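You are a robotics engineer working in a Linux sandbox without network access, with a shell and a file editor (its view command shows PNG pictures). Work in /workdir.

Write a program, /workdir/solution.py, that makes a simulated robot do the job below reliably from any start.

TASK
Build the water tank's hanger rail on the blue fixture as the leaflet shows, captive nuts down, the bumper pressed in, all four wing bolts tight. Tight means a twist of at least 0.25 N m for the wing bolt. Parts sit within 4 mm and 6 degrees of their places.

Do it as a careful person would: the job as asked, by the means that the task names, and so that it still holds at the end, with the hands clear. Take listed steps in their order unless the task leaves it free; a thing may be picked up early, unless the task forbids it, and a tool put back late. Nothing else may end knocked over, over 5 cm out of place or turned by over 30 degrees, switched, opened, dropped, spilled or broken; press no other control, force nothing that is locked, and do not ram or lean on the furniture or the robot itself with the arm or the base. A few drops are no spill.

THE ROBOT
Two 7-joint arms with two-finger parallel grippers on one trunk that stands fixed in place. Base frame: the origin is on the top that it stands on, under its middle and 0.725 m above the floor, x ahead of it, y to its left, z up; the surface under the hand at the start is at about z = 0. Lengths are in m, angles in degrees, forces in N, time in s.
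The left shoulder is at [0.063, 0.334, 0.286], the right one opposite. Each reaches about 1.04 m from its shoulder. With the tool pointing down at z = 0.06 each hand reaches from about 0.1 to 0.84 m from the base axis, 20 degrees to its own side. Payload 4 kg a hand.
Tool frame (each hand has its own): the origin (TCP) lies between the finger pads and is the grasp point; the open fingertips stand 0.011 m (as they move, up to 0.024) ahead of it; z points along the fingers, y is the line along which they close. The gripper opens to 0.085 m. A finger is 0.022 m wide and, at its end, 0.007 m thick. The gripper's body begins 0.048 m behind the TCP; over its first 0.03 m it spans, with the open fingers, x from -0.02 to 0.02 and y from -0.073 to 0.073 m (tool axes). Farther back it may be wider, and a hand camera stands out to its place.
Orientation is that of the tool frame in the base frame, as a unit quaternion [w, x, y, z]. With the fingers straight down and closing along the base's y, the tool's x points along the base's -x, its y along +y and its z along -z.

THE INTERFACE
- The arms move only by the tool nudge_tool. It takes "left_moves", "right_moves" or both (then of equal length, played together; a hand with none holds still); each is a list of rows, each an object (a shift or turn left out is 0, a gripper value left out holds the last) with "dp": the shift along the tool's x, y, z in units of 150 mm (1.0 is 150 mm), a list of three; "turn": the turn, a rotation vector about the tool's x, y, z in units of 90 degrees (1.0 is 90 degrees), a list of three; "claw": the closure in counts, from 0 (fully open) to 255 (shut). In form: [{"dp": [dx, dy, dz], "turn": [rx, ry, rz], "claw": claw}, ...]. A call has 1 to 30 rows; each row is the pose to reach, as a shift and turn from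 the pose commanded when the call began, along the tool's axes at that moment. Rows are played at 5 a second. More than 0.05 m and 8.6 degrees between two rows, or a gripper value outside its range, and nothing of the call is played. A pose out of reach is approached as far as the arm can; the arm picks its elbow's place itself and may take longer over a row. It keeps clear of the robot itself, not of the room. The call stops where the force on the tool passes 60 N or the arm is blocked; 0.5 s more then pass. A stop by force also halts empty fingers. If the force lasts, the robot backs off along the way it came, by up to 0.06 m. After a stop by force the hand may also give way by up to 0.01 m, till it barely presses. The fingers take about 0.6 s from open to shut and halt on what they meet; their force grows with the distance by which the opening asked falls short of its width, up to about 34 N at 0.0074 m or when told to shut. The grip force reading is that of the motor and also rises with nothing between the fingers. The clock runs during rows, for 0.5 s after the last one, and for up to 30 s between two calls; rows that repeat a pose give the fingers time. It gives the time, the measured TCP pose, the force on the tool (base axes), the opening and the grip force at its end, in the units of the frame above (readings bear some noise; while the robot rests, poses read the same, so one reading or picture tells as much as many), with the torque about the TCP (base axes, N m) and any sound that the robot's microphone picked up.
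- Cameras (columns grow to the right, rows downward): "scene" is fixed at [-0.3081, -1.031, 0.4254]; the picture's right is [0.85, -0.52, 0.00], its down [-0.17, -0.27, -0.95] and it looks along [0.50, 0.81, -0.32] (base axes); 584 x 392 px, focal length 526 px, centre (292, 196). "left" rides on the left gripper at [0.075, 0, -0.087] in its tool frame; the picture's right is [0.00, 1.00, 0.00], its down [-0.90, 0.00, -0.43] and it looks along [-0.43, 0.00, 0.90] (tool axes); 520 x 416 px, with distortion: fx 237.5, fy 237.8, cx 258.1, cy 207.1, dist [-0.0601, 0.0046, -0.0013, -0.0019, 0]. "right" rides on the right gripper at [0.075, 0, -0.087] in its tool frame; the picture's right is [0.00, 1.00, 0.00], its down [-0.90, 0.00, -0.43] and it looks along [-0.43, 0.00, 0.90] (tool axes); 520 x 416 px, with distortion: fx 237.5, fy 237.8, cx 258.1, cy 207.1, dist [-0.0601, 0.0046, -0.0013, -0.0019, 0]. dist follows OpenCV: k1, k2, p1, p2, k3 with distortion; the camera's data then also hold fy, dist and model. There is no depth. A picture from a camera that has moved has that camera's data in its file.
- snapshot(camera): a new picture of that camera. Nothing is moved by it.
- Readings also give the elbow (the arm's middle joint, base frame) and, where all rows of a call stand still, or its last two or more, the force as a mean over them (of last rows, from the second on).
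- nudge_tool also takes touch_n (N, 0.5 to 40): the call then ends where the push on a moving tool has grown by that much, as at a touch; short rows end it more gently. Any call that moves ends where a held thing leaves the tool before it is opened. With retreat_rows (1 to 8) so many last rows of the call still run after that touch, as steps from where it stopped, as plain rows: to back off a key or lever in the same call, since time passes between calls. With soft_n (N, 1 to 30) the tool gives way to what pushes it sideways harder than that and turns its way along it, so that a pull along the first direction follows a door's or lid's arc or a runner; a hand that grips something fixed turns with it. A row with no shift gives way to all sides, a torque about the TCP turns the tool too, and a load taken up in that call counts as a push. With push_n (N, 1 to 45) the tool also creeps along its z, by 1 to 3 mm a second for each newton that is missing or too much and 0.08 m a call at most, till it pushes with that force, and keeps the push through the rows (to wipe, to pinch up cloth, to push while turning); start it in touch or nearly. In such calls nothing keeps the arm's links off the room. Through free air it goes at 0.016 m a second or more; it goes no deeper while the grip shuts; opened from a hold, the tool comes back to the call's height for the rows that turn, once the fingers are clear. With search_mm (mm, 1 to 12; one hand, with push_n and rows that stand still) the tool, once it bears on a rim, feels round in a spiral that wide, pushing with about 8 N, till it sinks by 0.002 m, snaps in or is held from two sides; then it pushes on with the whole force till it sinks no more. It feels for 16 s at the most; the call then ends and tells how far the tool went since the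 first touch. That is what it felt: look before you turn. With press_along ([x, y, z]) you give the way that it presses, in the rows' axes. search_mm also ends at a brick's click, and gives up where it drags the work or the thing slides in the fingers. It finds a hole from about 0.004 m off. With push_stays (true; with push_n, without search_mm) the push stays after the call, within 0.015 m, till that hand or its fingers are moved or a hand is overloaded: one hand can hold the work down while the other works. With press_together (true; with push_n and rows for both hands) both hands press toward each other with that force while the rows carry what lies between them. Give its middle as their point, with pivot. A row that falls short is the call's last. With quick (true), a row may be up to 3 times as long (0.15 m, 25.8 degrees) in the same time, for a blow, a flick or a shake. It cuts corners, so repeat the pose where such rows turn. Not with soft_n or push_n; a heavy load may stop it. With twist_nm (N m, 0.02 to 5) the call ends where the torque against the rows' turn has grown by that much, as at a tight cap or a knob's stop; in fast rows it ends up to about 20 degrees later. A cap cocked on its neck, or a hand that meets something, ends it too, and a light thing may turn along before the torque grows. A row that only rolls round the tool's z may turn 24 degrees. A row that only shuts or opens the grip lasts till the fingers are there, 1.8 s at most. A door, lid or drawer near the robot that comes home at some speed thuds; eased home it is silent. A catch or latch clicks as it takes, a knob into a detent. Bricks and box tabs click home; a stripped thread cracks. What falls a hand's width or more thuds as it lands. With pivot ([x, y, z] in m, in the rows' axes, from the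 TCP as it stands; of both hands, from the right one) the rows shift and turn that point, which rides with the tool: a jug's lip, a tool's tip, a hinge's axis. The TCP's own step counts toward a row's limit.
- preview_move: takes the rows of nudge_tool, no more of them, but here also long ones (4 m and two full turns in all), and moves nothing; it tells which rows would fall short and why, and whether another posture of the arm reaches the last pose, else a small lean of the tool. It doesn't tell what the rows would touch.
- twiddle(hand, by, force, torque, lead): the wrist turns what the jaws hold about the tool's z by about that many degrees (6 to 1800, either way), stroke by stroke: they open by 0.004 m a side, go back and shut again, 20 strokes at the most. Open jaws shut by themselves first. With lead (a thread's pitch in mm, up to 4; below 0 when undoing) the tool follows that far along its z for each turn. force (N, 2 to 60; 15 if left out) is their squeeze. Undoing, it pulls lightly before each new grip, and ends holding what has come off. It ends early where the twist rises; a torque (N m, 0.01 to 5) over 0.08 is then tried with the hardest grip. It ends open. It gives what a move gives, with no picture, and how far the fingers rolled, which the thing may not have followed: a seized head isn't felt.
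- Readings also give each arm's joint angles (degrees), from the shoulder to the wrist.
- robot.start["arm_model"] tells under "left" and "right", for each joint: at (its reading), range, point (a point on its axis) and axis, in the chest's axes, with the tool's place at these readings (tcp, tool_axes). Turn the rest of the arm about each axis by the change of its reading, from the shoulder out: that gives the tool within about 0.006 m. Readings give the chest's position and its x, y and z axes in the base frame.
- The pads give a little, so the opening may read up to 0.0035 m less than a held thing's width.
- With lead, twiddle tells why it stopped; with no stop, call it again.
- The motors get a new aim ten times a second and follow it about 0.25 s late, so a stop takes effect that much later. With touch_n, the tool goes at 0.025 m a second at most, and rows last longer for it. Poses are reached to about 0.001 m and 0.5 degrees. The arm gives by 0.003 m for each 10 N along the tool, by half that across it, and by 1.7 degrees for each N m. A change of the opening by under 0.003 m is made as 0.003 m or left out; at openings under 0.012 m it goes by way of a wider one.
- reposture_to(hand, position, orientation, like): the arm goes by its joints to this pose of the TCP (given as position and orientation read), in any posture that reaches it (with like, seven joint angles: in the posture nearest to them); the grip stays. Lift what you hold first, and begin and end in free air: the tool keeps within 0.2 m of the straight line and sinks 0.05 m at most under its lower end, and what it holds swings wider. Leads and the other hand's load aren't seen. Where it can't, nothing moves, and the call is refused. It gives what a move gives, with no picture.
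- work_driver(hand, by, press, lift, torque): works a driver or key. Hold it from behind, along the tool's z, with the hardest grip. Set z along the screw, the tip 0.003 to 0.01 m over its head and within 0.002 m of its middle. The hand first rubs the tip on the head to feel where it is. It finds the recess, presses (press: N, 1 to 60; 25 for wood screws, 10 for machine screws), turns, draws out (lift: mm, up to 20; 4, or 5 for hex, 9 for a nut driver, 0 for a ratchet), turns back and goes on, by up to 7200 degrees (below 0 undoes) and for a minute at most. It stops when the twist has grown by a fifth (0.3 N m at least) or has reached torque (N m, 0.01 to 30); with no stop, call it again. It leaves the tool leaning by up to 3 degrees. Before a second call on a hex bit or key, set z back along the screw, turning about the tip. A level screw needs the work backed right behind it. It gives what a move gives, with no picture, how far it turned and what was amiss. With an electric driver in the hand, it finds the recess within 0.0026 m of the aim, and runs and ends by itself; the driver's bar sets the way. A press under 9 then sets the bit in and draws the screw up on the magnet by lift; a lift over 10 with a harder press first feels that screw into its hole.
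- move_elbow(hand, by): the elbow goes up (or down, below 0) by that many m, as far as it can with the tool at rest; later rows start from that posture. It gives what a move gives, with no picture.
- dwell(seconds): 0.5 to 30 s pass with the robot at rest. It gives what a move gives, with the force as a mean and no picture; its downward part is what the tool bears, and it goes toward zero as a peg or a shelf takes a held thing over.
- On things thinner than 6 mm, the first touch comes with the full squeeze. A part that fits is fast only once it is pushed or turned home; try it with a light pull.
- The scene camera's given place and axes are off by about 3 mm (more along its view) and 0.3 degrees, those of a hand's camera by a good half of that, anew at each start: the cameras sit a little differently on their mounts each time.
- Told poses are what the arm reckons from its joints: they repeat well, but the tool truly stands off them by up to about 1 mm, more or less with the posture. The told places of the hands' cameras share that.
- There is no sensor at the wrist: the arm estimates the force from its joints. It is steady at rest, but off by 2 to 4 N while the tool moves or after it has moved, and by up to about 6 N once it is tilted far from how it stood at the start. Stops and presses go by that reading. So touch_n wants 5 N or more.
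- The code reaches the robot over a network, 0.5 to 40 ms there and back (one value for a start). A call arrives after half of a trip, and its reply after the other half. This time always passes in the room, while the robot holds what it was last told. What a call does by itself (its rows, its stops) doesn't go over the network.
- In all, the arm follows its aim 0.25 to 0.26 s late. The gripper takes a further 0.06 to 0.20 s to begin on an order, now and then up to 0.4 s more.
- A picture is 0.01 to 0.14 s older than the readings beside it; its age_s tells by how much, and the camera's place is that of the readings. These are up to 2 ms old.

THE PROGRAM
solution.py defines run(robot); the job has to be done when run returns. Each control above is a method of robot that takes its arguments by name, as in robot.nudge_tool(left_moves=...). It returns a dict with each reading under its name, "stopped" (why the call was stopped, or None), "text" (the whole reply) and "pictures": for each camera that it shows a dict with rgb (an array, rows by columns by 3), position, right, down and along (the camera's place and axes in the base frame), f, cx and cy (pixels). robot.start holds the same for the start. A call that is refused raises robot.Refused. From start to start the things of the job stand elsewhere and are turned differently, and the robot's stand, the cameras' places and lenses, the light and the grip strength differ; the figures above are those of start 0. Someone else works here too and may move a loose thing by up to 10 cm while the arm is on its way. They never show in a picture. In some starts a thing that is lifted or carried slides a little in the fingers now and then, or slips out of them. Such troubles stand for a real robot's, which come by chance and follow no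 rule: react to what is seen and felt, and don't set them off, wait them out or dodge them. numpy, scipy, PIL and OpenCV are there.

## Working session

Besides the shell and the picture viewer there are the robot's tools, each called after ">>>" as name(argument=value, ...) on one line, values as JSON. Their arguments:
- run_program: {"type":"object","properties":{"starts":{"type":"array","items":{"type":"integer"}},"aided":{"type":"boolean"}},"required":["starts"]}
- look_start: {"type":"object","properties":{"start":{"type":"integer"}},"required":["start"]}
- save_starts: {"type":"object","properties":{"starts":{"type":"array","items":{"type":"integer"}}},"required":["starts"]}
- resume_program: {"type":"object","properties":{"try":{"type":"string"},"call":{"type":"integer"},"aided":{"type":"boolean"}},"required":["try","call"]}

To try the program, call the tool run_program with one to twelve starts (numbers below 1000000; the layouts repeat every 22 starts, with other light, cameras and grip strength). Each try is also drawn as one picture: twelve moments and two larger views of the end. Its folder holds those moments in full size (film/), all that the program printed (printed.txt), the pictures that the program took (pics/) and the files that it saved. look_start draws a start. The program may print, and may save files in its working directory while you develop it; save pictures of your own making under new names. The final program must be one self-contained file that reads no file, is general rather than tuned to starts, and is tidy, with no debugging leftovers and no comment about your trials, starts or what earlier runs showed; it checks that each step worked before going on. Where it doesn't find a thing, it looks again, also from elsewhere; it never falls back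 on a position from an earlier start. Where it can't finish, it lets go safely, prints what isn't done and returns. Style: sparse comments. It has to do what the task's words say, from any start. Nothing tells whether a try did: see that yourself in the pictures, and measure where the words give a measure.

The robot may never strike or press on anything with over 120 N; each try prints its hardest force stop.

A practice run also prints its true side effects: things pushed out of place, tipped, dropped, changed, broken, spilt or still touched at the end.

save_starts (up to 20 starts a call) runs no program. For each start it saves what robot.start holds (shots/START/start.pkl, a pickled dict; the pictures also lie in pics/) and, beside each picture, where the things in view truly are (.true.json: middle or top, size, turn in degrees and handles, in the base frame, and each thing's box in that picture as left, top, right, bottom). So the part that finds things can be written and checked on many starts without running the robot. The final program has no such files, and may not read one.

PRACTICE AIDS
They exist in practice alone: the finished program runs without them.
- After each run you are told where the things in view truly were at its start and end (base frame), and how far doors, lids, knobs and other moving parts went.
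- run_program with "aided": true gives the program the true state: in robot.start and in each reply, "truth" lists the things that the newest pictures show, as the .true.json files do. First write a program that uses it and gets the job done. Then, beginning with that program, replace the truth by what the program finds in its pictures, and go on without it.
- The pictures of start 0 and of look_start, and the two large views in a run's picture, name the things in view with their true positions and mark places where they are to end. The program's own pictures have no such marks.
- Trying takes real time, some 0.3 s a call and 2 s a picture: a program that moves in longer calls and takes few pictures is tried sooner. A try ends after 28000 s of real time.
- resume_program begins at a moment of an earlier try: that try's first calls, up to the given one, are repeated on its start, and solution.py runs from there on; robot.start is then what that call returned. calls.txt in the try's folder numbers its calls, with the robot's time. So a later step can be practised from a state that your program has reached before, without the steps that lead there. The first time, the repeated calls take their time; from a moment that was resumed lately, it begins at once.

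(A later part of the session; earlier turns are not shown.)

```bash
cd /workdir; cat dev/plan.py dev/cell.py
```

```text
# ---------------------------------------------------------------- planning

CLUTTER = 0.105
HOVER = 0.045
OVER_WINGS = 0.029
SWEEP = 0.048
LEANS = (0, 12, -12, 22, -22, 30, -30, 37, -37, 44, -44, 52, -52, 60, -60)
ROUND = tuple(range(0, 360, 15))


class Thing:
    def __init__(self, kind, T):
        self.kind, self.T, self.seen = kind, T, T[:3, 3]
        self.seated = self.finished = self.lost = self.strayed = self.trusted = False
        self.slots, self.failed, self.misses = [], [], []

    @property
    def middle(self):
        return apply(self.T, self.kind.middle)

    @property
    def boxes(self):
        return [] if self.lost else moved(self.T, self.kind.boxes)


class Grip:
    """A way to hold a part: across `width`, between two heights of it (mm), the camera toward a heading.

    The heights count in `frame`; fingers that come from the side pass the middle by `deep`.
    """

    def __init__(self, width, low, high, headings=(0, 180), cost=0.0, along=0.0, frame=np.eye(4), deep=0.0):
        self.width, self.low, self.high, self.along = width / 1000, low / 1000, high / 1000, along / 1000
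        self.headings, self.cost, self.frame, self.deep = headings, cost, frame, deep / 1000
        self.wide, self.loose = self.width + 0.016, max(0.014, self.width + 0.009)

    def tool(self, heading, lean):
        """The tool in the part's frame, with the pads' touch centred on the part."""
        R = pointing_down(heading, lean)
        x, z = np.meshgrid(np.linspace(-0.011, 0.011, 23), tip_ahead(self.width) - np.linspace(0, 0.037, 38))
        pad = np.c_[x.ravel(), np.zeros(x.size), z.ravel()] @ R.T
        lift = self.low - pad[:, 2].min()
        touch = pad[pad[:, 2] + lift <= self.high].mean(0)
        if abs(lean) > 60:
            ahead = R[:, 2] * (1, 1, 0) / np.linalg.norm(R[:2, 2])
            touch += ahead * (((pad - touch) @ ahead).max() - self.deep)
        return self.frame @ pose((self.along - touch[0], -touch[1], lift), R)


GRIPS = {PLATE: [Grip(40, -5, 5), Grip(58, -2, 5, (90, 270), cost=3), Grip(40, 0, 5, cost=4)],
         RAIL: [Grip(50, -12, 3, cost=abs(x) / 8, along=x) for x in (0, 20, -20)],
         BUMPER: [Grip(24, 1.5, 12, ROUND)],
         PAD: [Grip(40, 1.5, 8, cost=abs(x) / 8, along=x) for x in (0, 25, -25)],
         BRACKET: [Grip(4, 14, 34, (90, 270))],
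         BUSH: [Grip(24, 1.5, 9, ROUND)],
         BOLT: [Grip(4.4, 15.5, 25)]}


def end_grips(width, thickness, low, reach):
    """Grips near the ends of a long part that lies upside down or on an edge."""
    edges = [pose((0, 0, (thickness + 2 * low) / 2000), turn('x', side)) for side in (90, -90)]
    return [grip for x in (reach, -reach) for grip in
            [Grip(width, 1.5 - low - thickness, -low, along=x, frame=FLIP)]
            + [Grip(thickness, 0, width / 2, along=x, frame=edge) for edge in edges]]


# Grips for a part that lies the wrong way up; they leave room for the other hand.
UNDER_GRIPS = {PLATE: [Grip(40, -3.5, 0, frame=FLIP, deep=20), Grip(58, -3.5, 0, (90, 270), frame=FLIP, deep=12),
                       Grip(16.6, 5, 12.5, ROUND, cost=2, frame=FLIP, deep=7)],
               RAIL: end_grips(50, 18, -15, 55), PAD: end_grips(40, 8, 0, 45), BRACKET: end_grips(40, 4, 0, 45),
               BUMPER: [Grip(8, 0.8, 5, ROUND, frame=FLIP, deep=7)],
               BUSH: [Grip(15, 1.5, 10, ROUND, frame=FLIP, deep=5)],
               BOLT: [Grip(8, 2.5, 35, ROUND, frame=FLIP, deep=4)]}

Plan = collections.namedtuple('Plan', 'thing arm grip lean hold start goal end cost')


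def way_up(tool):
    """The steepest way along which open fingers come off a part."""
    way = UP - tool[2, 1] * tool[:3, 1]
    return way / np.linalg.norm(way)


def best_stance(arm, tools, width, obstacles, near, costs=0.0):
    """Of these tool poses the best one that the arm can come down to: (cost, index, posture above it)."""
    steep = np.array([T[2, 2] < -0.45 and abs(T[2, 1]) < 0.65 for T in tools])
    if not steep.any():
        return None
    q, usable = arm.postures(tools)
    usable &= steep[:, None]
    cost = (np.abs(q - near).max(2) / 150 + ramp(arm.chain.slack(q), 30, 6) + ramp(np.abs(q[..., 4]), 70, 125)
            + np.reshape(costs + np.array([6 * T[2, 1] ** 2 for T in tools]), (-1, 1)))
    if usable.any():
        usable[usable] = arm.clearance(q[usable], obstacles, width, [], False) >= 0
    for k in np.argsort(np.where(usable, cost, np.inf), axis=None)[:usable.sum()]:
        i, j = divmod(k, 2)
        top = max(0.09, 0.148 - tools[i][2, 3])
        steps = [z * way_up(tools[i]) for z in (0.01, 0.022)] + [z * UP for z in (HOVER, 0.07, top)]
        path = arm.follow(q[i, j], [shifted(tools[i], step) for step in steps])
        if path is not None and arm.clearance(path, obstacles, width, [], False).min() >= 0:
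            return cost[i, j], i, path[-1]
    return None


def plan_pick(thing, source, arm, grip, lean, obstacles):
    up = (source @ grip.frame)[2]
    level = math.degrees(math.atan2(up[1], up[0])) if grip.headings is ROUND and abs(up[2]) < 0.99 else 0
    holds = [grip.tool(level + heading, lean) for heading in grip.headings]
    pick = best_stance(arm, [source @ G for G in holds], grip.wide, obstacles, arm.joints)
    if not pick:
        return None
    cost = pick[0] + grip.cost + 4 * thing.failed.count((arm.name, lean))
    return Plan(thing, arm, grip, lean, holds[pick[1]], pick[2], None, None, cost)


def plan_put(pick, goal, obstacles):
    kind = pick.thing.kind
    ways = [goal @ flat(0, 0, 0, yaw) for yaw in ((0, 180) if kind.period and kind is not BOLT else ROUND)]
    put = best_stance(pick.arm, [T @ pick.hold for T in ways], pick.grip.loose, obstacles, pick.start)
    return put and pick._replace(goal=ways[put[1]], end=put[2], cost=pick.cost + put[0] + (pick.lean / 20) ** 2)


def plan_moves(cell, thing, goals, source=None, arms=None, helper=()):
    """For each goal the easiest way to take a thing from `source` and set it down there, or None."""
    source = thing.T if source is None else source
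    obstacles = cell.obstacles(thing)
    best = [None] * len(goals)
    for lean, grip, arm in itertools.product(LEANS, GRIPS[thing.kind], arms or cell.arms):
        wanted = [k for k, plan in enumerate(best) if not plan or plan.cost > grip.cost + (lean / 20) ** 2 + 0.3]
        if not wanted or thing.kind is PAD and abs(lean) > 40:
            continue
        pick = plan_pick(thing, source, arm, grip, lean, obstacles + list(helper))
        for k in wanted if pick else ():
            plan = plan_put(pick, goals[k], obstacles)
            if plan and (not best[k] or plan.cost < best[k].cost):
                best[k] = plan
    return best


def plan_direct(cell, things, goals):
    """Match parts to places; of the moves that can be made, the hardest comes first."""
    plans = [plan_moves(cell, thing, goals) for thing in things]
    pairs = zip(*linear_sum_assignment([[plan.cost if plan else 100 for plan in row] for row in plans]))
    return max((plans[i][j] for i, j in pairs if plans[i][j]), key=lambda plan: plan.cost, default=None)


def plan_relay(cell, thing, goals):
    """A move to a spare place, from where the part can be taken on to one of the goals."""
    plans = [plan for plan in plan_moves(cell, thing, cell.spare_places(thing)) if plan]
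    for plan in sorted(plans, key=lambda plan: plan.cost)[:10]:
        if any(plan_moves(cell, thing, goals, plan.goal)):
            return plan
    return None


def plan_hand_over(cell, thing, goals):
    """One hand takes an overturned part and holds it upright for the other: (the first pick, the move on)."""
    obstacles = cell.obstacles(thing)
    picks = [plan_pick(thing, thing.T, arm, grip, lean, obstacles) for arm in cell.arms
             for grip in UNDER_GRIPS[thing.kind] for lean in LEANS + (70, -70, 80, -80, 90, -90) * bool(grip.deep)]
    picks = sorted(filter(None, picks), key=lambda p: p.cost + 4 * (1 + (thing.T @ p.hold)[2, 2]))
    tools = [pose((x, y, z), pointing_down(yaw, lean * side)) for x, y, z, yaw, lean, side in itertools.product(
        (0.27, 0.37), (0, 0.15, -0.15), (0.24, 0.33), range(0, 360, 30), (45, 60, 75, 90, 105, 120, 135), (1, -1))]
    reach = {arm: arm.postures(tools) for arm in {pick.arm for pick in picks}}
    for pick in picks:
        arm, (q, usable) = pick.arm, reach[pick.arm]
        places = [T @ inv(pick.hold) for T in tools]
        tilts = np.array([[tilt_of(T)] for T in places])
        cost = np.where(usable & (tilts < 40), ramp(arm.chain.slack(q), 30, 6) + np.abs(q[..., 4]) / 120 + tilts / 30, 99)
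        tries = 0
        for k in np.argsort(cost, axis=None)[:(cost < 99).sum()]:
            i, j = divmod(k, 2)
            load = moved(inv(pick.hold), thing.kind.boxes)
            if tries == 3 or arm.clearance(q[i, j], cell.room() + [cell.slab], pick.grip.wide, load)[0] < 0.015:
                continue
            tries += 1
            for ends in (goals, cell.spare_places(thing)):
                plans = plan_moves(cell, thing, ends, places[i], [arm.other], arm.boxes(q[i, j], pick.grip.width))
                if any(plans):
                    return pick._replace(goal=places[i], end=q[i, j]), min(filter(None, plans), key=lambda p: p.cost)
    return None, None


Draw = collections.namedtuple('Draw', 'thing arm width tool start shift')


def plan_draw(cell, thing, goals):
    """A push with the fingertips that slides a part over the table to where it can be gripped."""
    hx, hy, top = thing.kind.face
    obstacles = cell.obstacles(thing)
    for far, heading in itertools.product((0.03, 0.05, 0.08), (90, 270, 0, 180)):
        way = turn('z', yaw_of(thing.T) + heading)[:, 0]
        after = Thing(thing.kind, shifted(thing.T, (far + 0.01) * way))
        if not cell.free(after, thing) or not any(plan_moves(cell, thing, goals, shifted(thing.T, far * way))):
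            continue
        depth, widths = (hy, (0.06, 0.03)) if heading % 180 else (hx, (0.014,))
        for width, lean, side, arm in itertools.product(widths, (0, 12, 22, 30, 37), (0, 180), cell.arms):
            R = pointing_down(yaw_of(thing.T) + heading + side, lean if side else -lean)
            tip = R @ (0, 0, tip_ahead(width)) + 0.011 * (way * math.cos(math.radians(lean))
                                                          - UP * math.sin(math.radians(lean)))
            height = top / 1000 + thing.kind.rest
            back = depth / 1000 + 0.0025 + 0.55 * height * math.tan(math.radians(lean))
            tool = pose(thing.T[:3, 3] * (1, 1, 0) - back * way + 0.45 * height * UP - tip, R)
            shift = (far + 0.005) * way
            stance = best_stance(arm, [tool], width, obstacles, arm.joints)
            if stance and best_stance(arm, [shifted(tool, shift)], width, obstacles, stance[2]):
                return Draw(thing, arm, width, tool, stance[2], shift)
    return None


def plan_strokes(cell, bolt):
    """For half turns of a bolt with the most room round them: the arm, the first heading and a posture above."""
    grip, obstacles = GRIPS[BOLT][0], cell.obstacles(bolt)
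    best = None
    for arm, yaw in itertools.product(cell.arms, ROUND):
        tools = [flat(*bolt.T[:2, 3], z, yaw - by) @ grip.tool(0, 0) for z in (0.069, 0.078 + OVER_WINGS)
                 for by in range(0, 181, 18)]
        q, usable = arm.postures(tools)
        for j in np.nonzero(usable.all(0))[0]:
            if np.abs(np.diff(q[:11, j], axis=0)).max() < 40:
                score = arm.chain.slack(q[:, j]).min() - 0.1 * np.abs(q[:, j, 6]).max()
                if (not best or score > best[0]) and arm.clearance(q[:, j], obstacles, SWEEP, [], False).min() > -0.002:
                    best = score, arm, yaw, q[-6, j]
    return best and best[1:]


# ---------------------------------------------------------------- the work place

TABLE = box((-300, 900), (-1200, 1200), (-100, 0))
WANTED = {RACK: 1, BOARD: 1, RAIL: 1, PAD: 2, BRACKET: 2, BUMPER: 1}
LEVEL = (4, 4, 0, 0, 0, 4)


class Cell:
    """The robot, and what is known of the things on the table."""

    def __init__(self, robot):
        self.robot, self.reply = robot, robot.start
        self.arms = [Arm(self, name) for name in HANDS]
        self.slab = box((-300, 900), (-1200, 1200), (-100, 1000 * CLUTTER))
        self.things = []
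        self.fixture = None

    def of(self, kind):
        return [thing for thing in self.things if thing.kind is kind]

    def room(self):
        """The walls, the leaflet and the cartons; what hasn't been seen yet gets a wide berth."""
        front = box((700, 900), (-1200, 1200), (0, 1500))
        if self.fixture is None:
            return [front]
        y = 1000 * self.fixture.T[1, 3]
        out = [front, box((-500, 900), (y + 625, y + 800), (0, 1500)), box((-500, 900), (y - 900, y - 780), (0, 1500))]
        out += [b for kind in (LEAFLET, *CARTONS) for thing in self.of(kind) for b in thing.boxes]
        if not self.of(LEAFLET):
            out += moved(flat(0.41, y / 1000, 0, -90) @ EASEL, [box((-300, 300), (0, 310), (-100, 0))])
        return out

    def obstacles(self, but=None):
        return self.room() + [TABLE] + [b for thing in self.things if thing is not but
                                        and thing.kind not in (LEAFLET, *CARTONS) for b in thing.boxes]

    def free(self, thing, but=None, room=0.003):
        """Whether a thing would stand clear of all the others."""
        pairs = list(itertools.product(thing.boxes, [b for b in self.obstacles(but) if b is not TABLE]))
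        return box_gaps(*stack([a for a, _ in pairs]), *stack([b for _, b in pairs])).min() > room

    def slots(self, kind):
        """Where parts of a kind are kept."""
        return [holder.T @ pose((x / 1000, y / 1000, kind.rest))
                for holder in self.things for part, x, y in holder.slots if part is kind]

    def spare_places(self, thing):
        """Where a part may be set down for a while: an empty slot, or for a flat part the bare table."""
        places = self.slots(thing.kind)
        if places:
            return [T for T in places if all(gap(T, other.T)[0] > 0.02 for other in self.of(thing.kind)
                                             if other is not thing)]
        y = self.fixture.T[1, 3]
        places = [flat(x, y + dy, thing.kind.rest, 90) for dy in (0, 0.15, -0.15, 0.3, -0.3) for x in (0.31, 0.35)]
        return [T for T in places if self.free(Thing(thing.kind, T), thing, 0.02)]

    def seen_by(self, view, thing):
        """The view, told what may hide this thing."""
        hand = view.arm.other
        return view.among([b for other in self.things if other.T is not thing.T and gap(other.T, thing.T)[0] < 0.22
                           for b in other.boxes] + moved(hand.tool, finger_boxes(hand.width), 0.001))

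    def nearest_arm(self, point):
        return min(self.arms, key=lambda arm: np.linalg.norm(arm.chain.shoulder[:2] - point[:2]))

    def area(self):
        y = self.fixture.T[1, 3]
        return np.array([-0.02, y - 0.58]), np.array([0.48, y + 0.58])

    def find(self, kind, views, count, low, high, z=None):
        """Add up to `count` things of a kind that lie level in these pictures and aren't known yet."""
        found = []
        for view in views:
            for score, T in spot(kind, view, kind.rest if z is None else z, low, high, count + 2):
                T, met, shown = fit(kind, T, [view], LEVEL if kind.period else LEVEL[:5] + (0,))
                if score > 0.42 and met > kind.least:
                    found.append((score + met - np.linalg.norm(T[:3, 3] - view.camera[:3, 3]), T))
        new = []
        for _, T in sorted(found, key=lambda f: -f[0]):
            rivals = [t for t in self.things if t.kind is kind or {t.kind, kind} <= {*WANTED, FIXTURE}]
            if len(new) < count and not any(overlap(Thing(kind, T), other) for other in rivals):
                new.append(Thing(kind, T))
                self.things.append(new[-1])
        return new

    def find_fixture(self, views):
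        stations = [(x, y) for x in (0.25, 0.4) for y in (0.1, -0.1, 0.35, -0.35)]
        fresh = views
        while not self.find(FIXTURE, fresh, 1, (0.05, -0.5), (0.45, 0.5)):
            if not stations:
                raise Trouble('the fixture was not found')
            point = np.array([*stations.pop(0), 0])
            fresh = [self.nearest_arm(point).view(point, 0.42, (180, 90, -90))]
        self.fixture = self.of(FIXTURE)[0]
        T = self.fixture.T
        self.fixture.T = flat(*T[:3, 3], wrap(yaw_of(T) - 90, 180) + 90)

    def calibrate(self, arm):
        """Look at the fixture from all sides, which tells how the camera sits on its mount."""
        T, views = self.fixture.T, []
        away = T[:3, 3] - arm.chain.shoulder * (1, 1, 0)
        point = T[:3, 3] + 0.03 * UP + T[:3, 0] * np.sign(away @ T[:3, 0]) * (0.05 if np.linalg.norm(away) < 0.3 else 0)
        for yaw in (180, 90, 0, -90):
            try:
                views.append(arm.view(point, 0.25, (yaw,), (25, 10, 40)))
            except Trouble:
                continue
        if len(views) < 3:
            raise Trouble(f'the {arm.name} camera could not be checked against the fixture')
        T, met = calibrate(views, T)
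        if met < 0.6:
            raise Trouble('the fixture does not look as expected')
        return T, views

    def find_scenery(self, views):
        y = self.fixture.T[1, 3]
        for kind, view, side in zip(CARTONS, views, (-1, 1)):
            for score, T in spot(kind, view, 0, (0.45, y + 0.42 * side - 0.12), (0.66, y + 0.42 * side + 0.12), 1):
                self.things.append(Thing(kind, fit(kind, T, [view], LEVEL, (8, 6, 4, 2))[0]))
        T = hunt(LEAFLET, flat(0.44, y, 0, -90), views, [(120, 3), (60, 3), (0, 0), (0, 0), (0, 0), (6, 1)])
        T, met, _ = fit(LEAFLET, T, views, LEVEL)
        if met > 0.45:
            self.things.append(Thing(LEAFLET, T))

    def survey(self):
        left, right = self.arms
        views = [arm.view(np.array([0.33, side * 0.2, 0]), 0.45, (180,)) for arm, side in ((left, 1), (right, -1))]
        self.find_fixture(views)
        y = self.fixture.T[1, 3]
        ahead = [arm.view(np.array([0.42, y + side * 0.3, 0]), 0.42, (0,)) for arm, side in ((right, -1), (left, 1))]
        places = []
        for arm in sorted(self.arms, key=lambda arm: abs(arm.chain.shoulder[1] - y)):
            arm.other.park()
            places.append(self.calibrate(arm)[0])
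        self.fixture.T = between(*places, 0.5)
        self.find_scenery(ahead)
        views += ahead
        stations = [np.array([x, y + dy, 0]) for x in (0.17, 0.35) for dy in (0.35, -0.35, 0.15, -0.15)]
        while True:
            for kind, count in WANTED.items():
                if len(self.of(kind)) < count:
                    self.find(kind, views, count - len(self.of(kind)), *self.area())
            missing = [kind.name for kind, count in WANTED.items() if len(self.of(kind)) < count]
            if not missing:
                break
            if not stations:
                raise Trouble('not found: ' + ', '.join(missing))
            views = [self.any_view(stations.pop(0), 0.33)]
        self.things.append(Thing(BLOCK, shifted(self.of(BUMPER)[0].T, -BUMPER.rest * UP)))
        self.things[-1].slots = [(BUMPER, 0, 0)]
        self.fill(RACK)
        self.fill(BOARD)

    def any_view(self, point, far, yaws=(0, 90, 180, 270), leans=(25, 10, 40)):
        arm = self.nearest_arm(point)
        try:
            return arm.view(point, far, yaws, leans)
        except Trouble:
            return arm.other.view(point, far, yaws, leans)

    def views_round(self, point, far):
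        """Slanted pictures of a point from up to three sides."""
        first, views = self.nearest_arm(point), []
        for arm in (first, first.other):
            if len(views) < 2:
                arm.other.park()
                arm.rise()
                arm.jaws(0.085)
                for yaw in (180, 60, 300, 120, 240, 0):
                    with contextlib.suppress(Trouble):
                        if len(views) < 3:
                            views.append(arm.view(point, far, (yaw,), (-5, 5, 15, 25)))
        if not views:
            raise Trouble('a place could not be looked at')
        return views

    def fill(self, kind):
        """Look closely at the rack or the board and add the parts that it holds."""
        holder = self.of(kind)[0]
        view = self.any_view(holder.T[:3, 3] + np.array([0, 0, 0.03]), 0.3)
        holder.T = fit(kind, holder.T, [view], LEVEL, (6, 4, 3, 2, 1.5))[0]
        if kind is RACK:
            slots = [(PLATE, x, y) for x in (-45, 45) for y in (-40, 40)]
        else:
            def ivory(side):
                ring = [apply(holder.T, np.c_[circle(9, 8, x, 31 * side), np.full(8, 39)] / 1000) for x in SLOTS]
                uv = view.project(np.array(ring))
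                return (BUSH.colour(view.pick(view.rgb, uv)) * view.pick(view.clear, uv)).sum()

            side = max((-1, 1), key=ivory)
            slots = [(part, x, y * side) for part, y in ((BUSH, 31), (BOLT, -31)) for x in SLOTS]
        holder.slots = slots
        self.things += [Thing(part, T) for part in (PLATE, BUSH, BOLT) if not self.of(part) for T in self.slots(part)]


def overlap(one, other):
    pairs = list(itertools.product(one.boxes, other.boxes))
    return box_gaps(*stack([a for a, _ in pairs]), *stack([b for _, b in pairs])).min() < -0.003
```

```bash
cd /workdir; cat dev/job.py
```

```text
# ---------------------------------------------------------------- handling

# The leaflet's steps: the kind, its places along the fixture and the height of its seat; then how far above the
# seat it first meets something, is let go, and may still be let go if it catches (mm).
Step = collections.namedtuple('Step', 'kind places height entry drop leeway')
STEPS = [Step(PLATE, NESTS, 41, 28, 2, 4), Step(RAIL, (0,), 46, 23, 2, 4), Step(BUMPER, (0,), 49, 6, -4, 1.7),
         Step(PAD, (-90, 90), 49, 20, 2, 4), Step(BRACKET, (-90, 90), 57, 12, 2, 4),
         Step(BUSH, NESTS, 61, 11, 13, 15), Step(BOLT, NESTS, 78, 28, 4.5, 12)]
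SOCKETS = {BUMPER: RAIL, BRACKET: PAD, BUSH: BRACKET, BOLT: BUSH}
PITCH = 0.0015
WIDE_REACH, CLOSE_REACH = (6, 4, 3, 2, 1.5, 1.5), (2, 1.5, 1.5)


class Stuck(Exception):
    """The job can't go on."""


def refit(cell, thing, views, spread=LEVEL, about=None):
    """The pose near the known one that suits the pictures best, and the share of its edges that are met."""
    kind, views = thing.kind, [cell.seen_by(view, thing) for view in views]
    spread = spread if kind.period or tilt_of(thing.T) > 10 else spread[:5] + (0,)
    widest = np.argsort(spread, kind='stable')[-3:]
    grid = [(1.5 * s, 0.7 if k < 3 else 1) if k in widest else (0, 0) for k, s in enumerate(spread)]
    starts = (thing.T, WIDE_REACH), (thing.T, CLOSE_REACH), (hunt(kind, thing.T, views, grid, about), CLOSE_REACH)
    fits = [fit(kind, T, views, spread, reaches, about) for T, reaches in starts]
    T, met, shown = max(fits, key=lambda f: f[1] - 10 * gap(f[0], thing.T)[0])
    note('refit', thing, T, met, shown)
    return T, met


def confirm(cell, thing, view):
    """Correct where a part lies; raises Trouble if it isn't about where it was."""
    upright = tilt_of(thing.T) < 0.5
    spread = (3, 3, 1, 2, 2, 8) if view.arm.other.held else LEVEL if upright else (2, 2, 0.5, 1, 1, 2)
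    T, met = refit(cell, thing, [view], spread, pose(thing.middle))
    far, angle = gap(T, thing.T)
    if met < (0.6 if upright and not view.arm.other.held else 0.45):
        thing.lost = True
        raise Trouble(f'a {thing.kind.name} is not where it should be')
    thing.T = T
    if (far > 0.006 or angle > 8) and not view.arm.other.held:
        raise Trouble(f'a {thing.kind.name} has shifted')


def seek(cell, thing):
    """Find a part that was moved or has slipped from the fingers, however it lies."""
    kind, last = thing.kind, thing.middle
    known = [other for other in cell.things if not other.lost]

    def worth(find):
        middle = apply(find[0], kind.middle)
        return (find[1] - 0.06 * ramp(np.linalg.norm((middle - last)[:2]), 0.01, 0.1)
                - 0.12 * sum(np.linalg.norm(middle - miss) < 0.012 for miss in thing.misses))

    y = cell.fixture.T[1, 3]
    stations = [np.array([x, y + dy, 0]) for x in (0.1, 0.32) for dy in (-0.45, -0.22, 0, 0.22, 0.45)]
    found = [(thing.T, 0.0)]
    for point in [last * (1, 1, 0)] + sorted(stations, key=lambda station: np.linalg.norm(station - last)):
        views = cell.views_round(point, 0.3)
        hints = [locate(kind, views, known, middle) for middle in suspects(kind, views, known, point, 10)]
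        hints.append(locate(kind, views, known, last, [thing.T]))
        tried = []
        for T, met in sorted(hints, key=worth, reverse=True):
            middle = apply(T, kind.middle)
            if met < 0.42 or len(tried) == 3 or any(np.linalg.norm(middle - other) < 0.015 for other in tried):
                continue
            note('suspect', kind, T, met, len(views))
            tried.append(middle)
            close = cell.views_round(middle, max(0.17 + 0.7 * kind.half.max(), 0.24 - middle[2]))
            found.append(locate(kind, close if len(close) > 1 else close + views, known, middle, [T]))
            note('found', kind, *found[-1], len(close))
            if worth(found[-1]) > 0.68:
                break
        if max(map(worth, found)) > 0.52:
            break
    T, met = max(found, key=worth)
    if met < 0.5:
        raise Stuck(f'a {kind.name} was not found again')
    thing.T, thing.seen, thing.lost, thing.strayed = T, T[:3, 3], False, True


def hover(plan):
    """Bring the open hand over a part and take a picture."""
    arm = plan.arm
    if not arm.other.held:
        arm.other.park()
    arm.jaws(plan.grip.wide)
    arm.travel(plan.start)
    arm.move(shifted(plan.thing.T @ plan.hold, HOVER * UP))
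    return arm.look()


def pinch(plan, aim):
    """Come down to the tool pose `aim` and shut the fingers; they leave again unless they meet what they should."""
    arm, grip = plan.arm, plan.grip
    arm.move(shifted(aim, 0.022 * way_up(aim)))
    try:
        arm.move(aim, step=0.004, touch_n=10)
        if not -0.004 < arm.jaws(0) - grip.width < 0.0025 or arm.width < 0.002:
            raise Trouble(f'the fingers missed a {plan.thing.kind.name}')
    except Trouble:
        arm.jaws(grip.wide)
        arm.line(shifted(arm.tool, HOVER * way_up(aim)), step=0.015)
        raise


def take(cell, plan):
    """Grip a part, on the table or in the other hand, and lift it a little."""
    thing, arm = plan.thing, plan.arm
    giver = arm.other if arm.other.held else None
    confirm(cell, thing, hover(plan))
    try:
        pinch(plan, thing.T @ plan.hold)
    except Trouble:
        thing.lost = not giver
        thing.misses.append(thing.middle)
        raise
    carried = inv(plan.hold)
    carried[[0, 2], 3] = (inv(arm.tool) @ thing.T)[[0, 2], 3]
    if giver:
        giver.release(giver.span + 0.012)
    arm.held, arm.carried, arm.span, thing.misses = thing, carried, plan.grip.width, []
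    arm.move(shifted(arm.aim, HOVER * UP), step=0.015)
    if giver:
        giver.line(giver.tool @ pose((0, 0, -0.09)))
        with contextlib.suppress(Trouble):
            giver.park()


def check_hold(cell, plan, view, doubt):
    """Allow for a held part having slid; returns the camera's error across the fingers, where it can't slide."""
    thing, arm = plan.thing, plan.arm
    pads = apply(thing.T, (plan.grip.along, 0, (plan.grip.low + plan.grip.high) / 2))
    about = flat(*pads, math.degrees(math.atan2(view.tool[0, 1], -view.tool[1, 1])))
    shown = Thing(SQUEEZED_PAD, thing.T) if thing.kind is PAD else thing
    near, before = refit(cell, shown, [view], (0.7, 0.7, 0.7, 0, 1, 0), about)
    T, met = refit(cell, shown, [view], (3, 0.7, 5, 0, 5, 0) if doubt else (0.7, 0.7, 5, 0, 1, 0), about)
    far, angle = gap(T, thing.T)
    error = view.tool[:3, 1] * ((near - thing.T)[:3, 3] @ view.tool[:3, 1]) * (before > 0.8)
    plain = met > before + 0.2 and far > 0.0025 and thing.kind is not BOLT
    if met > 0.7 and (plain or doubt and met > before + 0.08):
        note('SLID', thing.kind.name, far, angle)
        thing.T, arm.carried = T, inv(view.tool) @ T
    return error


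def socket_offset(cell, plan, view, error):
    """How far the hole that a part goes into lies off its nominal place."""
    holders = [thing for thing in cell.of(SOCKETS.get(plan.thing.kind)) if thing.seated]
    if not holders or plan.goal[2, 3] < 0.045:
        return np.zeros(3)
    holder = min(holders, key=lambda thing: gap(thing.T, plan.goal)[0])
    T, met = refit(cell, holder, [view], (1.5, 1.5, 0, 0, 0, 1))
    if holder.kind is BUSH and not holder.trusted and (met < 0.65 or gap(T, holder.T)[0] > 0.0022):
        holder.seated, holder.lost, holder.trusted = False, True, True
        raise Trouble('a bush is not in its place')
    return (T @ inv(holder.T) @ plan.goal - plan.goal)[:3, 3] - error if met > 0.7 else np.zeros(3)


def nut_offset(cell, goal):
    """How far the nut under a bolt's seat was seen off its nominal place."""
    offsets = [(plate.seen - goal[:3, 3]) * (1, 1, 0) for plate in cell.of(PLATE) if plate.seated]
    return next((0.7 * offset for offset in offsets if np.linalg.norm(offset) < 0.004), np.zeros(3))


def lower(arm, aim, socket, step):
    """Bring the held part down by way of its socket toward the tool pose `aim`; it feels for the hole if it catches."""
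    entry, drop, leeway = np.array(step[3:]) / 1000
    arm.move(shifted(aim, socket + (drop if drop > entry else entry + 0.004) * UP), step=0.005, touch_n=10)
    if drop < entry:
        arm.line(shifted(aim, drop * UP), step=0.002, touch_n=8)
    note('short', arm.tool[2, 3] - aim[2, 3])
    if arm.tool[2, 3] - aim[2, 3] < leeway:
        return True
    arm.press(10, search_mm=4)
    note('searched', arm.tool[2, 3] - aim[2, 3])
    return arm.tool[2, 3] - aim[2, 3] < max(leeway, np.clip(entry - 0.003, 0.004, 0.009))


def put(cell, plan, step):
    """Set the held part down at its goal and see that it lies there."""
    thing, arm, kind = plan.thing, plan.arm, plan.thing.kind
    arm.travel(plan.end)
    for attempt in range(3):
        arm.move(shifted(plan.goal @ inv(arm.carried), max(HOVER, step.entry / 1000 + 0.02) * UP))
        view = arm.look()
        seen = socket_offset(cell, plan, view, check_hold(cell, plan, view, attempt > 0))
        first, last = (0 * seen if kind is BRACKET else seen), (nut_offset(cell, plan.goal) if kind is BOLT else seen)
        if lower(arm, shifted(plan.goal, last) @ inv(arm.carried), first - last, step):
            break
    else:
        raise Trouble(f'a {kind.name} does not go into its place')
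    if kind is BUMPER and plan.goal[2, 3] > 0.045 and not thing.finished:
        arm.press(45, 8)
    arm.release(plan.grip.loose)
    thing.T = plan.goal
    arm.line(shifted(arm.aim, (HOVER - max(step.drop, 0) / 1000) * UP), step=0.015)
    if not lies_right(cell, thing, [arm.look()]) and not lies_right(cell, thing, cell.views_round(thing.T[:3, 3], 0.2)):
        thing.lost = True
        raise Trouble(f'a {kind.name} does not lie right')


def lies_right(cell, thing, views):
    """Whether the pictures show a part level at the place where it is thought to be."""
    sway = min(6, math.degrees(0.002 / thing.kind.half.max()))
    T, met = refit(cell, thing, views, (2, 2, 1.5, sway, sway, 2), pose(thing.middle))
    thing.seen = T[:3, 3]
    return met > 0.6 and in_seat(thing.kind, T, [thing.T])


def transfer(cell, plan, step):
    """Take a part to its goal; if it can't be set down there, it goes back or to a spare place."""
    thing, source = plan.thing, plan.thing.T
    guided = step._replace(drop=-4, leeway=1.7)
    try:
        take(cell, plan)
        put(cell, plan, guided if aside(source, plan.goal) < 0.01 or plan.goal[2, 3] < step.height / 1000 - 0.004 else step)
    except Trouble as why:
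        thing.failed.append((plan.arm.name, plan.lean))
        if plan.arm.held:
            note('BACK', why)
            ways = (plan_put(plan, T, cell.obstacles(thing)) for T in cell.spare_places(thing))
            back = min(filter(None, ways), key=lambda p: gap(p.goal, source)[0], default=None)
            put(cell, back or plan._replace(goal=source, end=plan.start), guided._replace(entry=30))
            thing.lost = thing.strayed
        raise


def hand_over(cell, pick, plan, step):
    """Turn a part upright with one hand and take it on with the other."""
    thing, arm, source = pick.thing, pick.arm, pick.thing.T
    try:
        take(cell, pick)
        arm.travel(pick.end)
        arm.move(pick.goal @ inv(arm.carried))
        transfer(cell, plan, step)
    except Trouble:
        thing.failed.append((arm.name, pick.lean))
        if arm.held:
            arm.other.park()
            arm.travel(pick.start)
            arm.move(shifted(source @ pick.hold, HOVER * UP))
            arm.line(source @ pick.hold, step=0.004, touch_n=8)
            arm.release(pick.grip.wide)
            thing.lost = True
        raise


def draw_clear(cell, draw):
    thing, arm = draw.thing, draw.arm
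    arm.other.park()
    arm.jaws(draw.width)
    arm.travel(draw.start)
    arm.move(shifted(draw.tool, HOVER * UP))
    was = thing.T
    confirm(cell, thing, arm.look())
    aim = shifted(draw.tool, thing.T[:3, 3] - was[:3, 3])
    arm.move(shifted(aim, 0.022 * UP))
    arm.move(aim, step=0.004, touch_n=10)
    arm.line(shifted(aim, draw.shift), step=0.004, touch_n=15)
    way = draw.shift / np.linalg.norm(draw.shift)
    thing.T = shifted(thing.T, way * max(0, (arm.tool - aim)[:3, 3] @ way - 0.004))
    arm.move(shifted(arm.tool, 0.08 * UP - 0.01 * way), step=0.015)
    view = arm.look()
    thing.T = hunt(thing.kind, thing.T, [view], [(12, 2), (12, 2), (0, 0), (0, 0), (0, 0), (24, 3)])
    confirm(cell, thing, view)


def seats(cell, step):
    return [cell.fixture.T @ pose((x / 1000, 0, step.height / 1000)) for x in step.places]


def aside(A, B):
    return np.linalg.norm((A - B)[:2, 3])


def open_seats(cell, step):
    return [T for T in seats(cell, step) if not any(t.seated and aside(t.T, T) < 0.01 for t in cell.of(step.kind))]


def in_seat(kind, T, places):
    """Whether a part at T sits in one of these seats."""
    askew = [abs(wrap(yaw_of(T) - yaw_of(S), 180)) if kind.period and kind is not BOLT else 0 for S in places]
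    deepest = 0.012 if kind is BOLT else 0.0032
    return any(aside(T, S) < 0.0035 and -deepest < T[2, 3] - S[2, 3] < 0.0032 and max(off, tilt_of(T)) < 5
               for S, off in zip(places, askew))


def move_some(cell, step, things, goals):
    """Move one of these parts to one of the goals or on its way there; tells whether there was a way."""
    plan = plan_direct(cell, things, goals)
    for thing in things:
        plan = plan or plan_relay(cell, thing, goals)
    if plan:
        note('plan', plan.thing, plan)
        transfer(cell, plan, step)
    for thing in things:
        if not plan and tilt_of(thing.T) > 35:
            for arm in cell.arms:
                arm.park()
            pick, plan = plan_hand_over(cell, thing, goals)
            if plan:
                note('plan', thing, pick), note('relay', thing, plan)
                hand_over(cell, pick, plan, step)
    if plan:
        plan.thing.seated = in_seat(step.kind, plan.goal, goals)
    return bool(plan)


def move_one(cell, step):
    """Make one move toward filling a step's seats; parts that have strayed come first."""
    goals = open_seats(cell, step)
    loose = [thing for thing in cell.of(step.kind) if not thing.seated]
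    for thing in loose:
        if thing.lost:
            seek(cell, thing)
            thing.seated = in_seat(step.kind, thing.T, goals)
            return
    choices = [([thing], [T]) for thing in loose for T in goals if aside(thing.T, T) < 0.01]
    choices += [([thing], goals) for thing in loose if thing.strayed] + [(loose, goals)]
    if any(move_some(cell, step, *choice) for choice in choices):
        return
    for thing in loose:
        draw = not cell.slots(step.kind) and plan_draw(cell, thing, goals)
        if draw:
            note('draw', thing.kind.name, thing.T, draw.arm.name, draw.tool, np.round(draw.shift, 3))
            return draw_clear(cell, draw)
    doubted = [thing for thing in loose if len(thing.misses) < 2]
    if not doubted:
        raise Stuck(f'there is no way to handle a {step.kind.name}')
    doubted[0].lost = True
    doubted[0].misses.append(doubted[0].middle)


def inspect(cell, things):
    """Look over seated parts again from several sides; one that isn't seen in its seat is taken for lost."""
    views = cell.views_round(np.mean([thing.T[:3, 3] for thing in things], 0), 0.24)
    for thing in things:
        if not lies_right(cell, thing, views) and not lies_right(cell, thing, cell.views_round(thing.T[:3, 3], 0.18)):
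            thing.seated, thing.finished, thing.lost = False, False, True


def place(cell, step):
    move_one(cell, step)
    if len(step.places) > 1 and not open_seats(cell, step):
        inspect(cell, cell.of(step.kind))


def square_up(cell, bracket):
    """Pinch a bracket together with its pad across their width, which brings their holes in line."""
    pad = min(cell.of(PAD), key=lambda pad: aside(pad.T, bracket.T))
    for lean in LEANS:
        plans = [plan_pick(pad, pad.T, arm, grip, lean, cell.obstacles(pad)) for grip in GRIPS[PAD] for arm in cell.arms]
        if any(plans):
            plan = min(filter(None, plans), key=lambda plan: plan.cost)
            note('square', plan.arm.name, lean, plan.grip.along)
            T, _ = refit(cell, bracket, [hover(plan)], (1.5, 1.5, 0, 0, 0, 1))
            pinch(plan, shifted(pad.T, 0.5 * (T - bracket.T)[:3, 3]) @ plan.hold)
            plan.arm.jaws(plan.grip.wide)
            plan.arm.line(shifted(plan.arm.aim, HOVER * UP), step=0.015)
            break
    bracket.finished = True


def press_bumper(cell, bumper):
    """Push on the bumper with shut fingers; it is heard to snap in."""
    inspect(cell, [bumper])
    if bumper.lost:
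        return
    tools = [pose(bumper.T[:3, 3] + (0.017 + tip_ahead(0)) * UP, pointing_down(yaw)) for yaw in ROUND]
    stances = [(best_stance(arm, tools, 0, cell.obstacles(bumper), arm.joints), arm) for arm in cell.arms]
    if not any(stance for stance, _ in stances):
        raise Stuck('the bumper is out of reach')
    (_, k, above), arm = min((s for s in stances if s[0]), key=lambda s: s[0][0])
    arm.other.park()
    arm.jaws(0)
    arm.travel(above)
    arm.move(shifted(tools[k], 0.005 * UP))
    arm.line(shifted(tools[k], -0.006 * UP), step=0.002, touch_n=8)
    arm.press(45, 10)
    arm.line(shifted(arm.tool, HOVER * UP), step=0.015)


class Strokes:
    """A hand over a wing bolt that turns it clockwise, from the heading `first` on for half a turn at a time."""

    def __init__(self, arm, first, bolt):
        self.arm, self.first, self.bolt = arm, first, bolt

    def turned(self):
        return 90 - wrap(yaw_of(self.arm.tool) - self.first + 90)

    def tool(self, turned, above=0.0):
        return flat(*self.bolt.T[:3, 3] + (above + 0.0005) * UP, self.first - turned) @ GRIPS[BOLT][0].tool(0, 0)

    def swing(self, turned, above=0.0):
        """Turn the open hand, and bring it back over the bolt."""
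        if self.arm.roll(turned - self.turned()):
            raise Trouble('the hand met something beside a wing bolt')
        self.arm.move(self.tool(turned, above))

    def come_down(self, cell):
        bolt, arm = self.bolt, self.arm
        views = []
        for turned in (130, 50):
            self.swing(turned, OVER_WINGS)
            views.append(cell.seen_by(arm.look(), bolt))
        guesses = [hunt(BOLT, bolt.T @ flat(0, 0, 0, yaw), views, [(1, 1), (1, 1), (4, 2), (0, 0), (0, 0), (15, 5)])
                   for yaw in range(0, 180, 30)]
        T, met, _ = max((fit(BOLT, T, views, (1, 1, 2, 1, 1, 5)) for T in guesses), key=lambda f: f[1])
        note('wings', T, met)
        if met < 0.5:
            bolt.seated, bolt.lost = False, True
            raise Trouble('a wing bolt is not in its place')
        turned = (self.first - yaw_of(T)) % 180
        self.swing(turned, OVER_WINGS)
        arm.move(self.tool(turned), step=0.005, touch_n=10)

    def grip(self):
        """Shut on the wings; fingers that meet the hub go a little higher."""
        for _ in range(4):
            if not 0.008 < self.arm.jaws(0) < 0.02:
                break
            self.arm.jaws(0.025)
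            self.bolt.T = shifted(self.bolt.T, 0.002 * UP)
            self.arm.move(self.tool(self.turned()))
        if not 0.002 < self.arm.width < 0.008:
            raise Trouble('the fingers missed the wings of a bolt')

    def run_down(self):
        """Turn the wings till they resist."""
        bolt, arm = self.bolt, self.arm
        lag = 0.0
        for _ in range(26):
            self.grip()
            height, before = arm.tool[2, 3], self.turned()
            if lag > 0.0025:
                # The thread hasn't taken: feel for the nut.
                bolt.T, lag = shifted(bolt.T, lag * UP), 0.0
                arm.press(10, search_mm=2)
            stopped = arm.roll(180 - before, twist_nm=0.4, push_n=4)
            lead, sunk = PITCH * (self.turned() - before) / 360, height - arm.tool[2, 3]
            lag = max(0.0, lag + 0.8 * lead - sunk)
            bolt.T = flat(*bolt.T[:3, 3] - max(lead, sunk - 0.001) * UP, yaw_of(arm.tool))
            if stopped:
                arm.roll(5)
                note('twist', arm.torque[2], arm.tool, bolt.T)
                if arm.torque[2] > 0.5:
                    return
            if self.turned() > 168:
                arm.jaws(SWEEP)
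                self.swing(self.turned() - 180)
        raise Trouble('a wing bolt turns without getting tight')


def tighten(cell, bolt):
    seat = min(seats(cell, STEPS[-1]), key=lambda T: gap(T, bolt.T)[0])
    bolt.T = flat(*(seat[:3, 3] + nut_offset(cell, seat))[:2], bolt.T[2, 3], yaw_of(bolt.T))
    plan = plan_strokes(cell, bolt)
    if not plan:
        raise Stuck('a wing bolt is out of reach')
    arm, first, above = plan
    arm.other.park()
    arm.jaws(GRIPS[BOLT][0].wide)
    arm.travel(above)
    strokes = Strokes(arm, first, bolt)
    try:
        strokes.come_down(cell)
        strokes.run_down()
    finally:
        arm.jaws(max(arm.width + 0.01, GRIPS[BOLT][0].wide))
        arm.rise()
    if bolt.T[2, 3] > 0.074:
        raise Trouble('a wing bolt binds before it is down')
    bolt.finished = True


FINISHES = {BUMPER: press_bumper, BRACKET: square_up, BOLT: tighten}


def next_task(cell):
    """The first thing that is left to do in the leaflet's order: an action, its subject and the tries it gets."""
    for step in STEPS:
        if open_seats(cell, step):
            return place, step, 3 * len(step.places) + 12
        for thing in sorted(cell.of(step.kind), key=lambda thing: aside(thing.T, cell.fixture.T)):
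            if step.kind in FINISHES and not thing.finished:
                return FINISHES[step.kind], thing, 5
    return None


def let_go(arm):
    """Set down whatever the hand holds, right where it is, and lift the open hand."""
    if arm.held:
        arm.line(shifted(arm.tool, -arm.tool[2, 3] * UP), step=0.005, touch_n=8)
        arm.held.lost = True
    arm.release(max(arm.width + 0.012, 0.02))
    arm.rise()


def build(cell):
    tries = collections.Counter()
    for task in iter(lambda: next_task(cell), None):
        action, subject, allowed = task
        tries[task] += 1
        if tries[task] > allowed:
            raise Stuck(f'too many tries with a {subject.kind.name}')
        checkpoint(cell)
        try:
            action(cell, subject)
        except (Trouble, cell.robot.Refused) as why:
            note('TROUBLE', why)
            for arm in cell.arms:
                if arm.held:
                    with contextlib.suppress(Trouble):
                        let_go(arm)


def left_undone(cell):
    def count(step, done):
        return len(step.places) - sum(getattr(thing, done) for thing in cell.of(step.kind))

    left = [(count(step, 'seated'), f'{step.kind.name} not in place') for step in STEPS]
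    left += [(count(STEPS[2], 'finished'), 'bumper not pressed in'), (count(STEPS[-1], 'finished'), 'wing bolt not tight')]
    return [f'{number} x {what}' for number, what in left if number]


def run(robot):
    cell = Cell(robot)
    try:
        cell.survey()
        build(cell)
    except Exception as why:
        note('EXC', traceback.format_exc())
        print('Stopped:', why)
    for action, arm in itertools.product((let_go, Arm.park), cell.arms):
        with contextlib.suppress(Trouble, robot.Refused):
            action(arm)
    undone = left_undone(cell)
    print('Not done: ' + '; '.join(undone) if undone else 'The hanger rail is built and its bolts are tight.')
```

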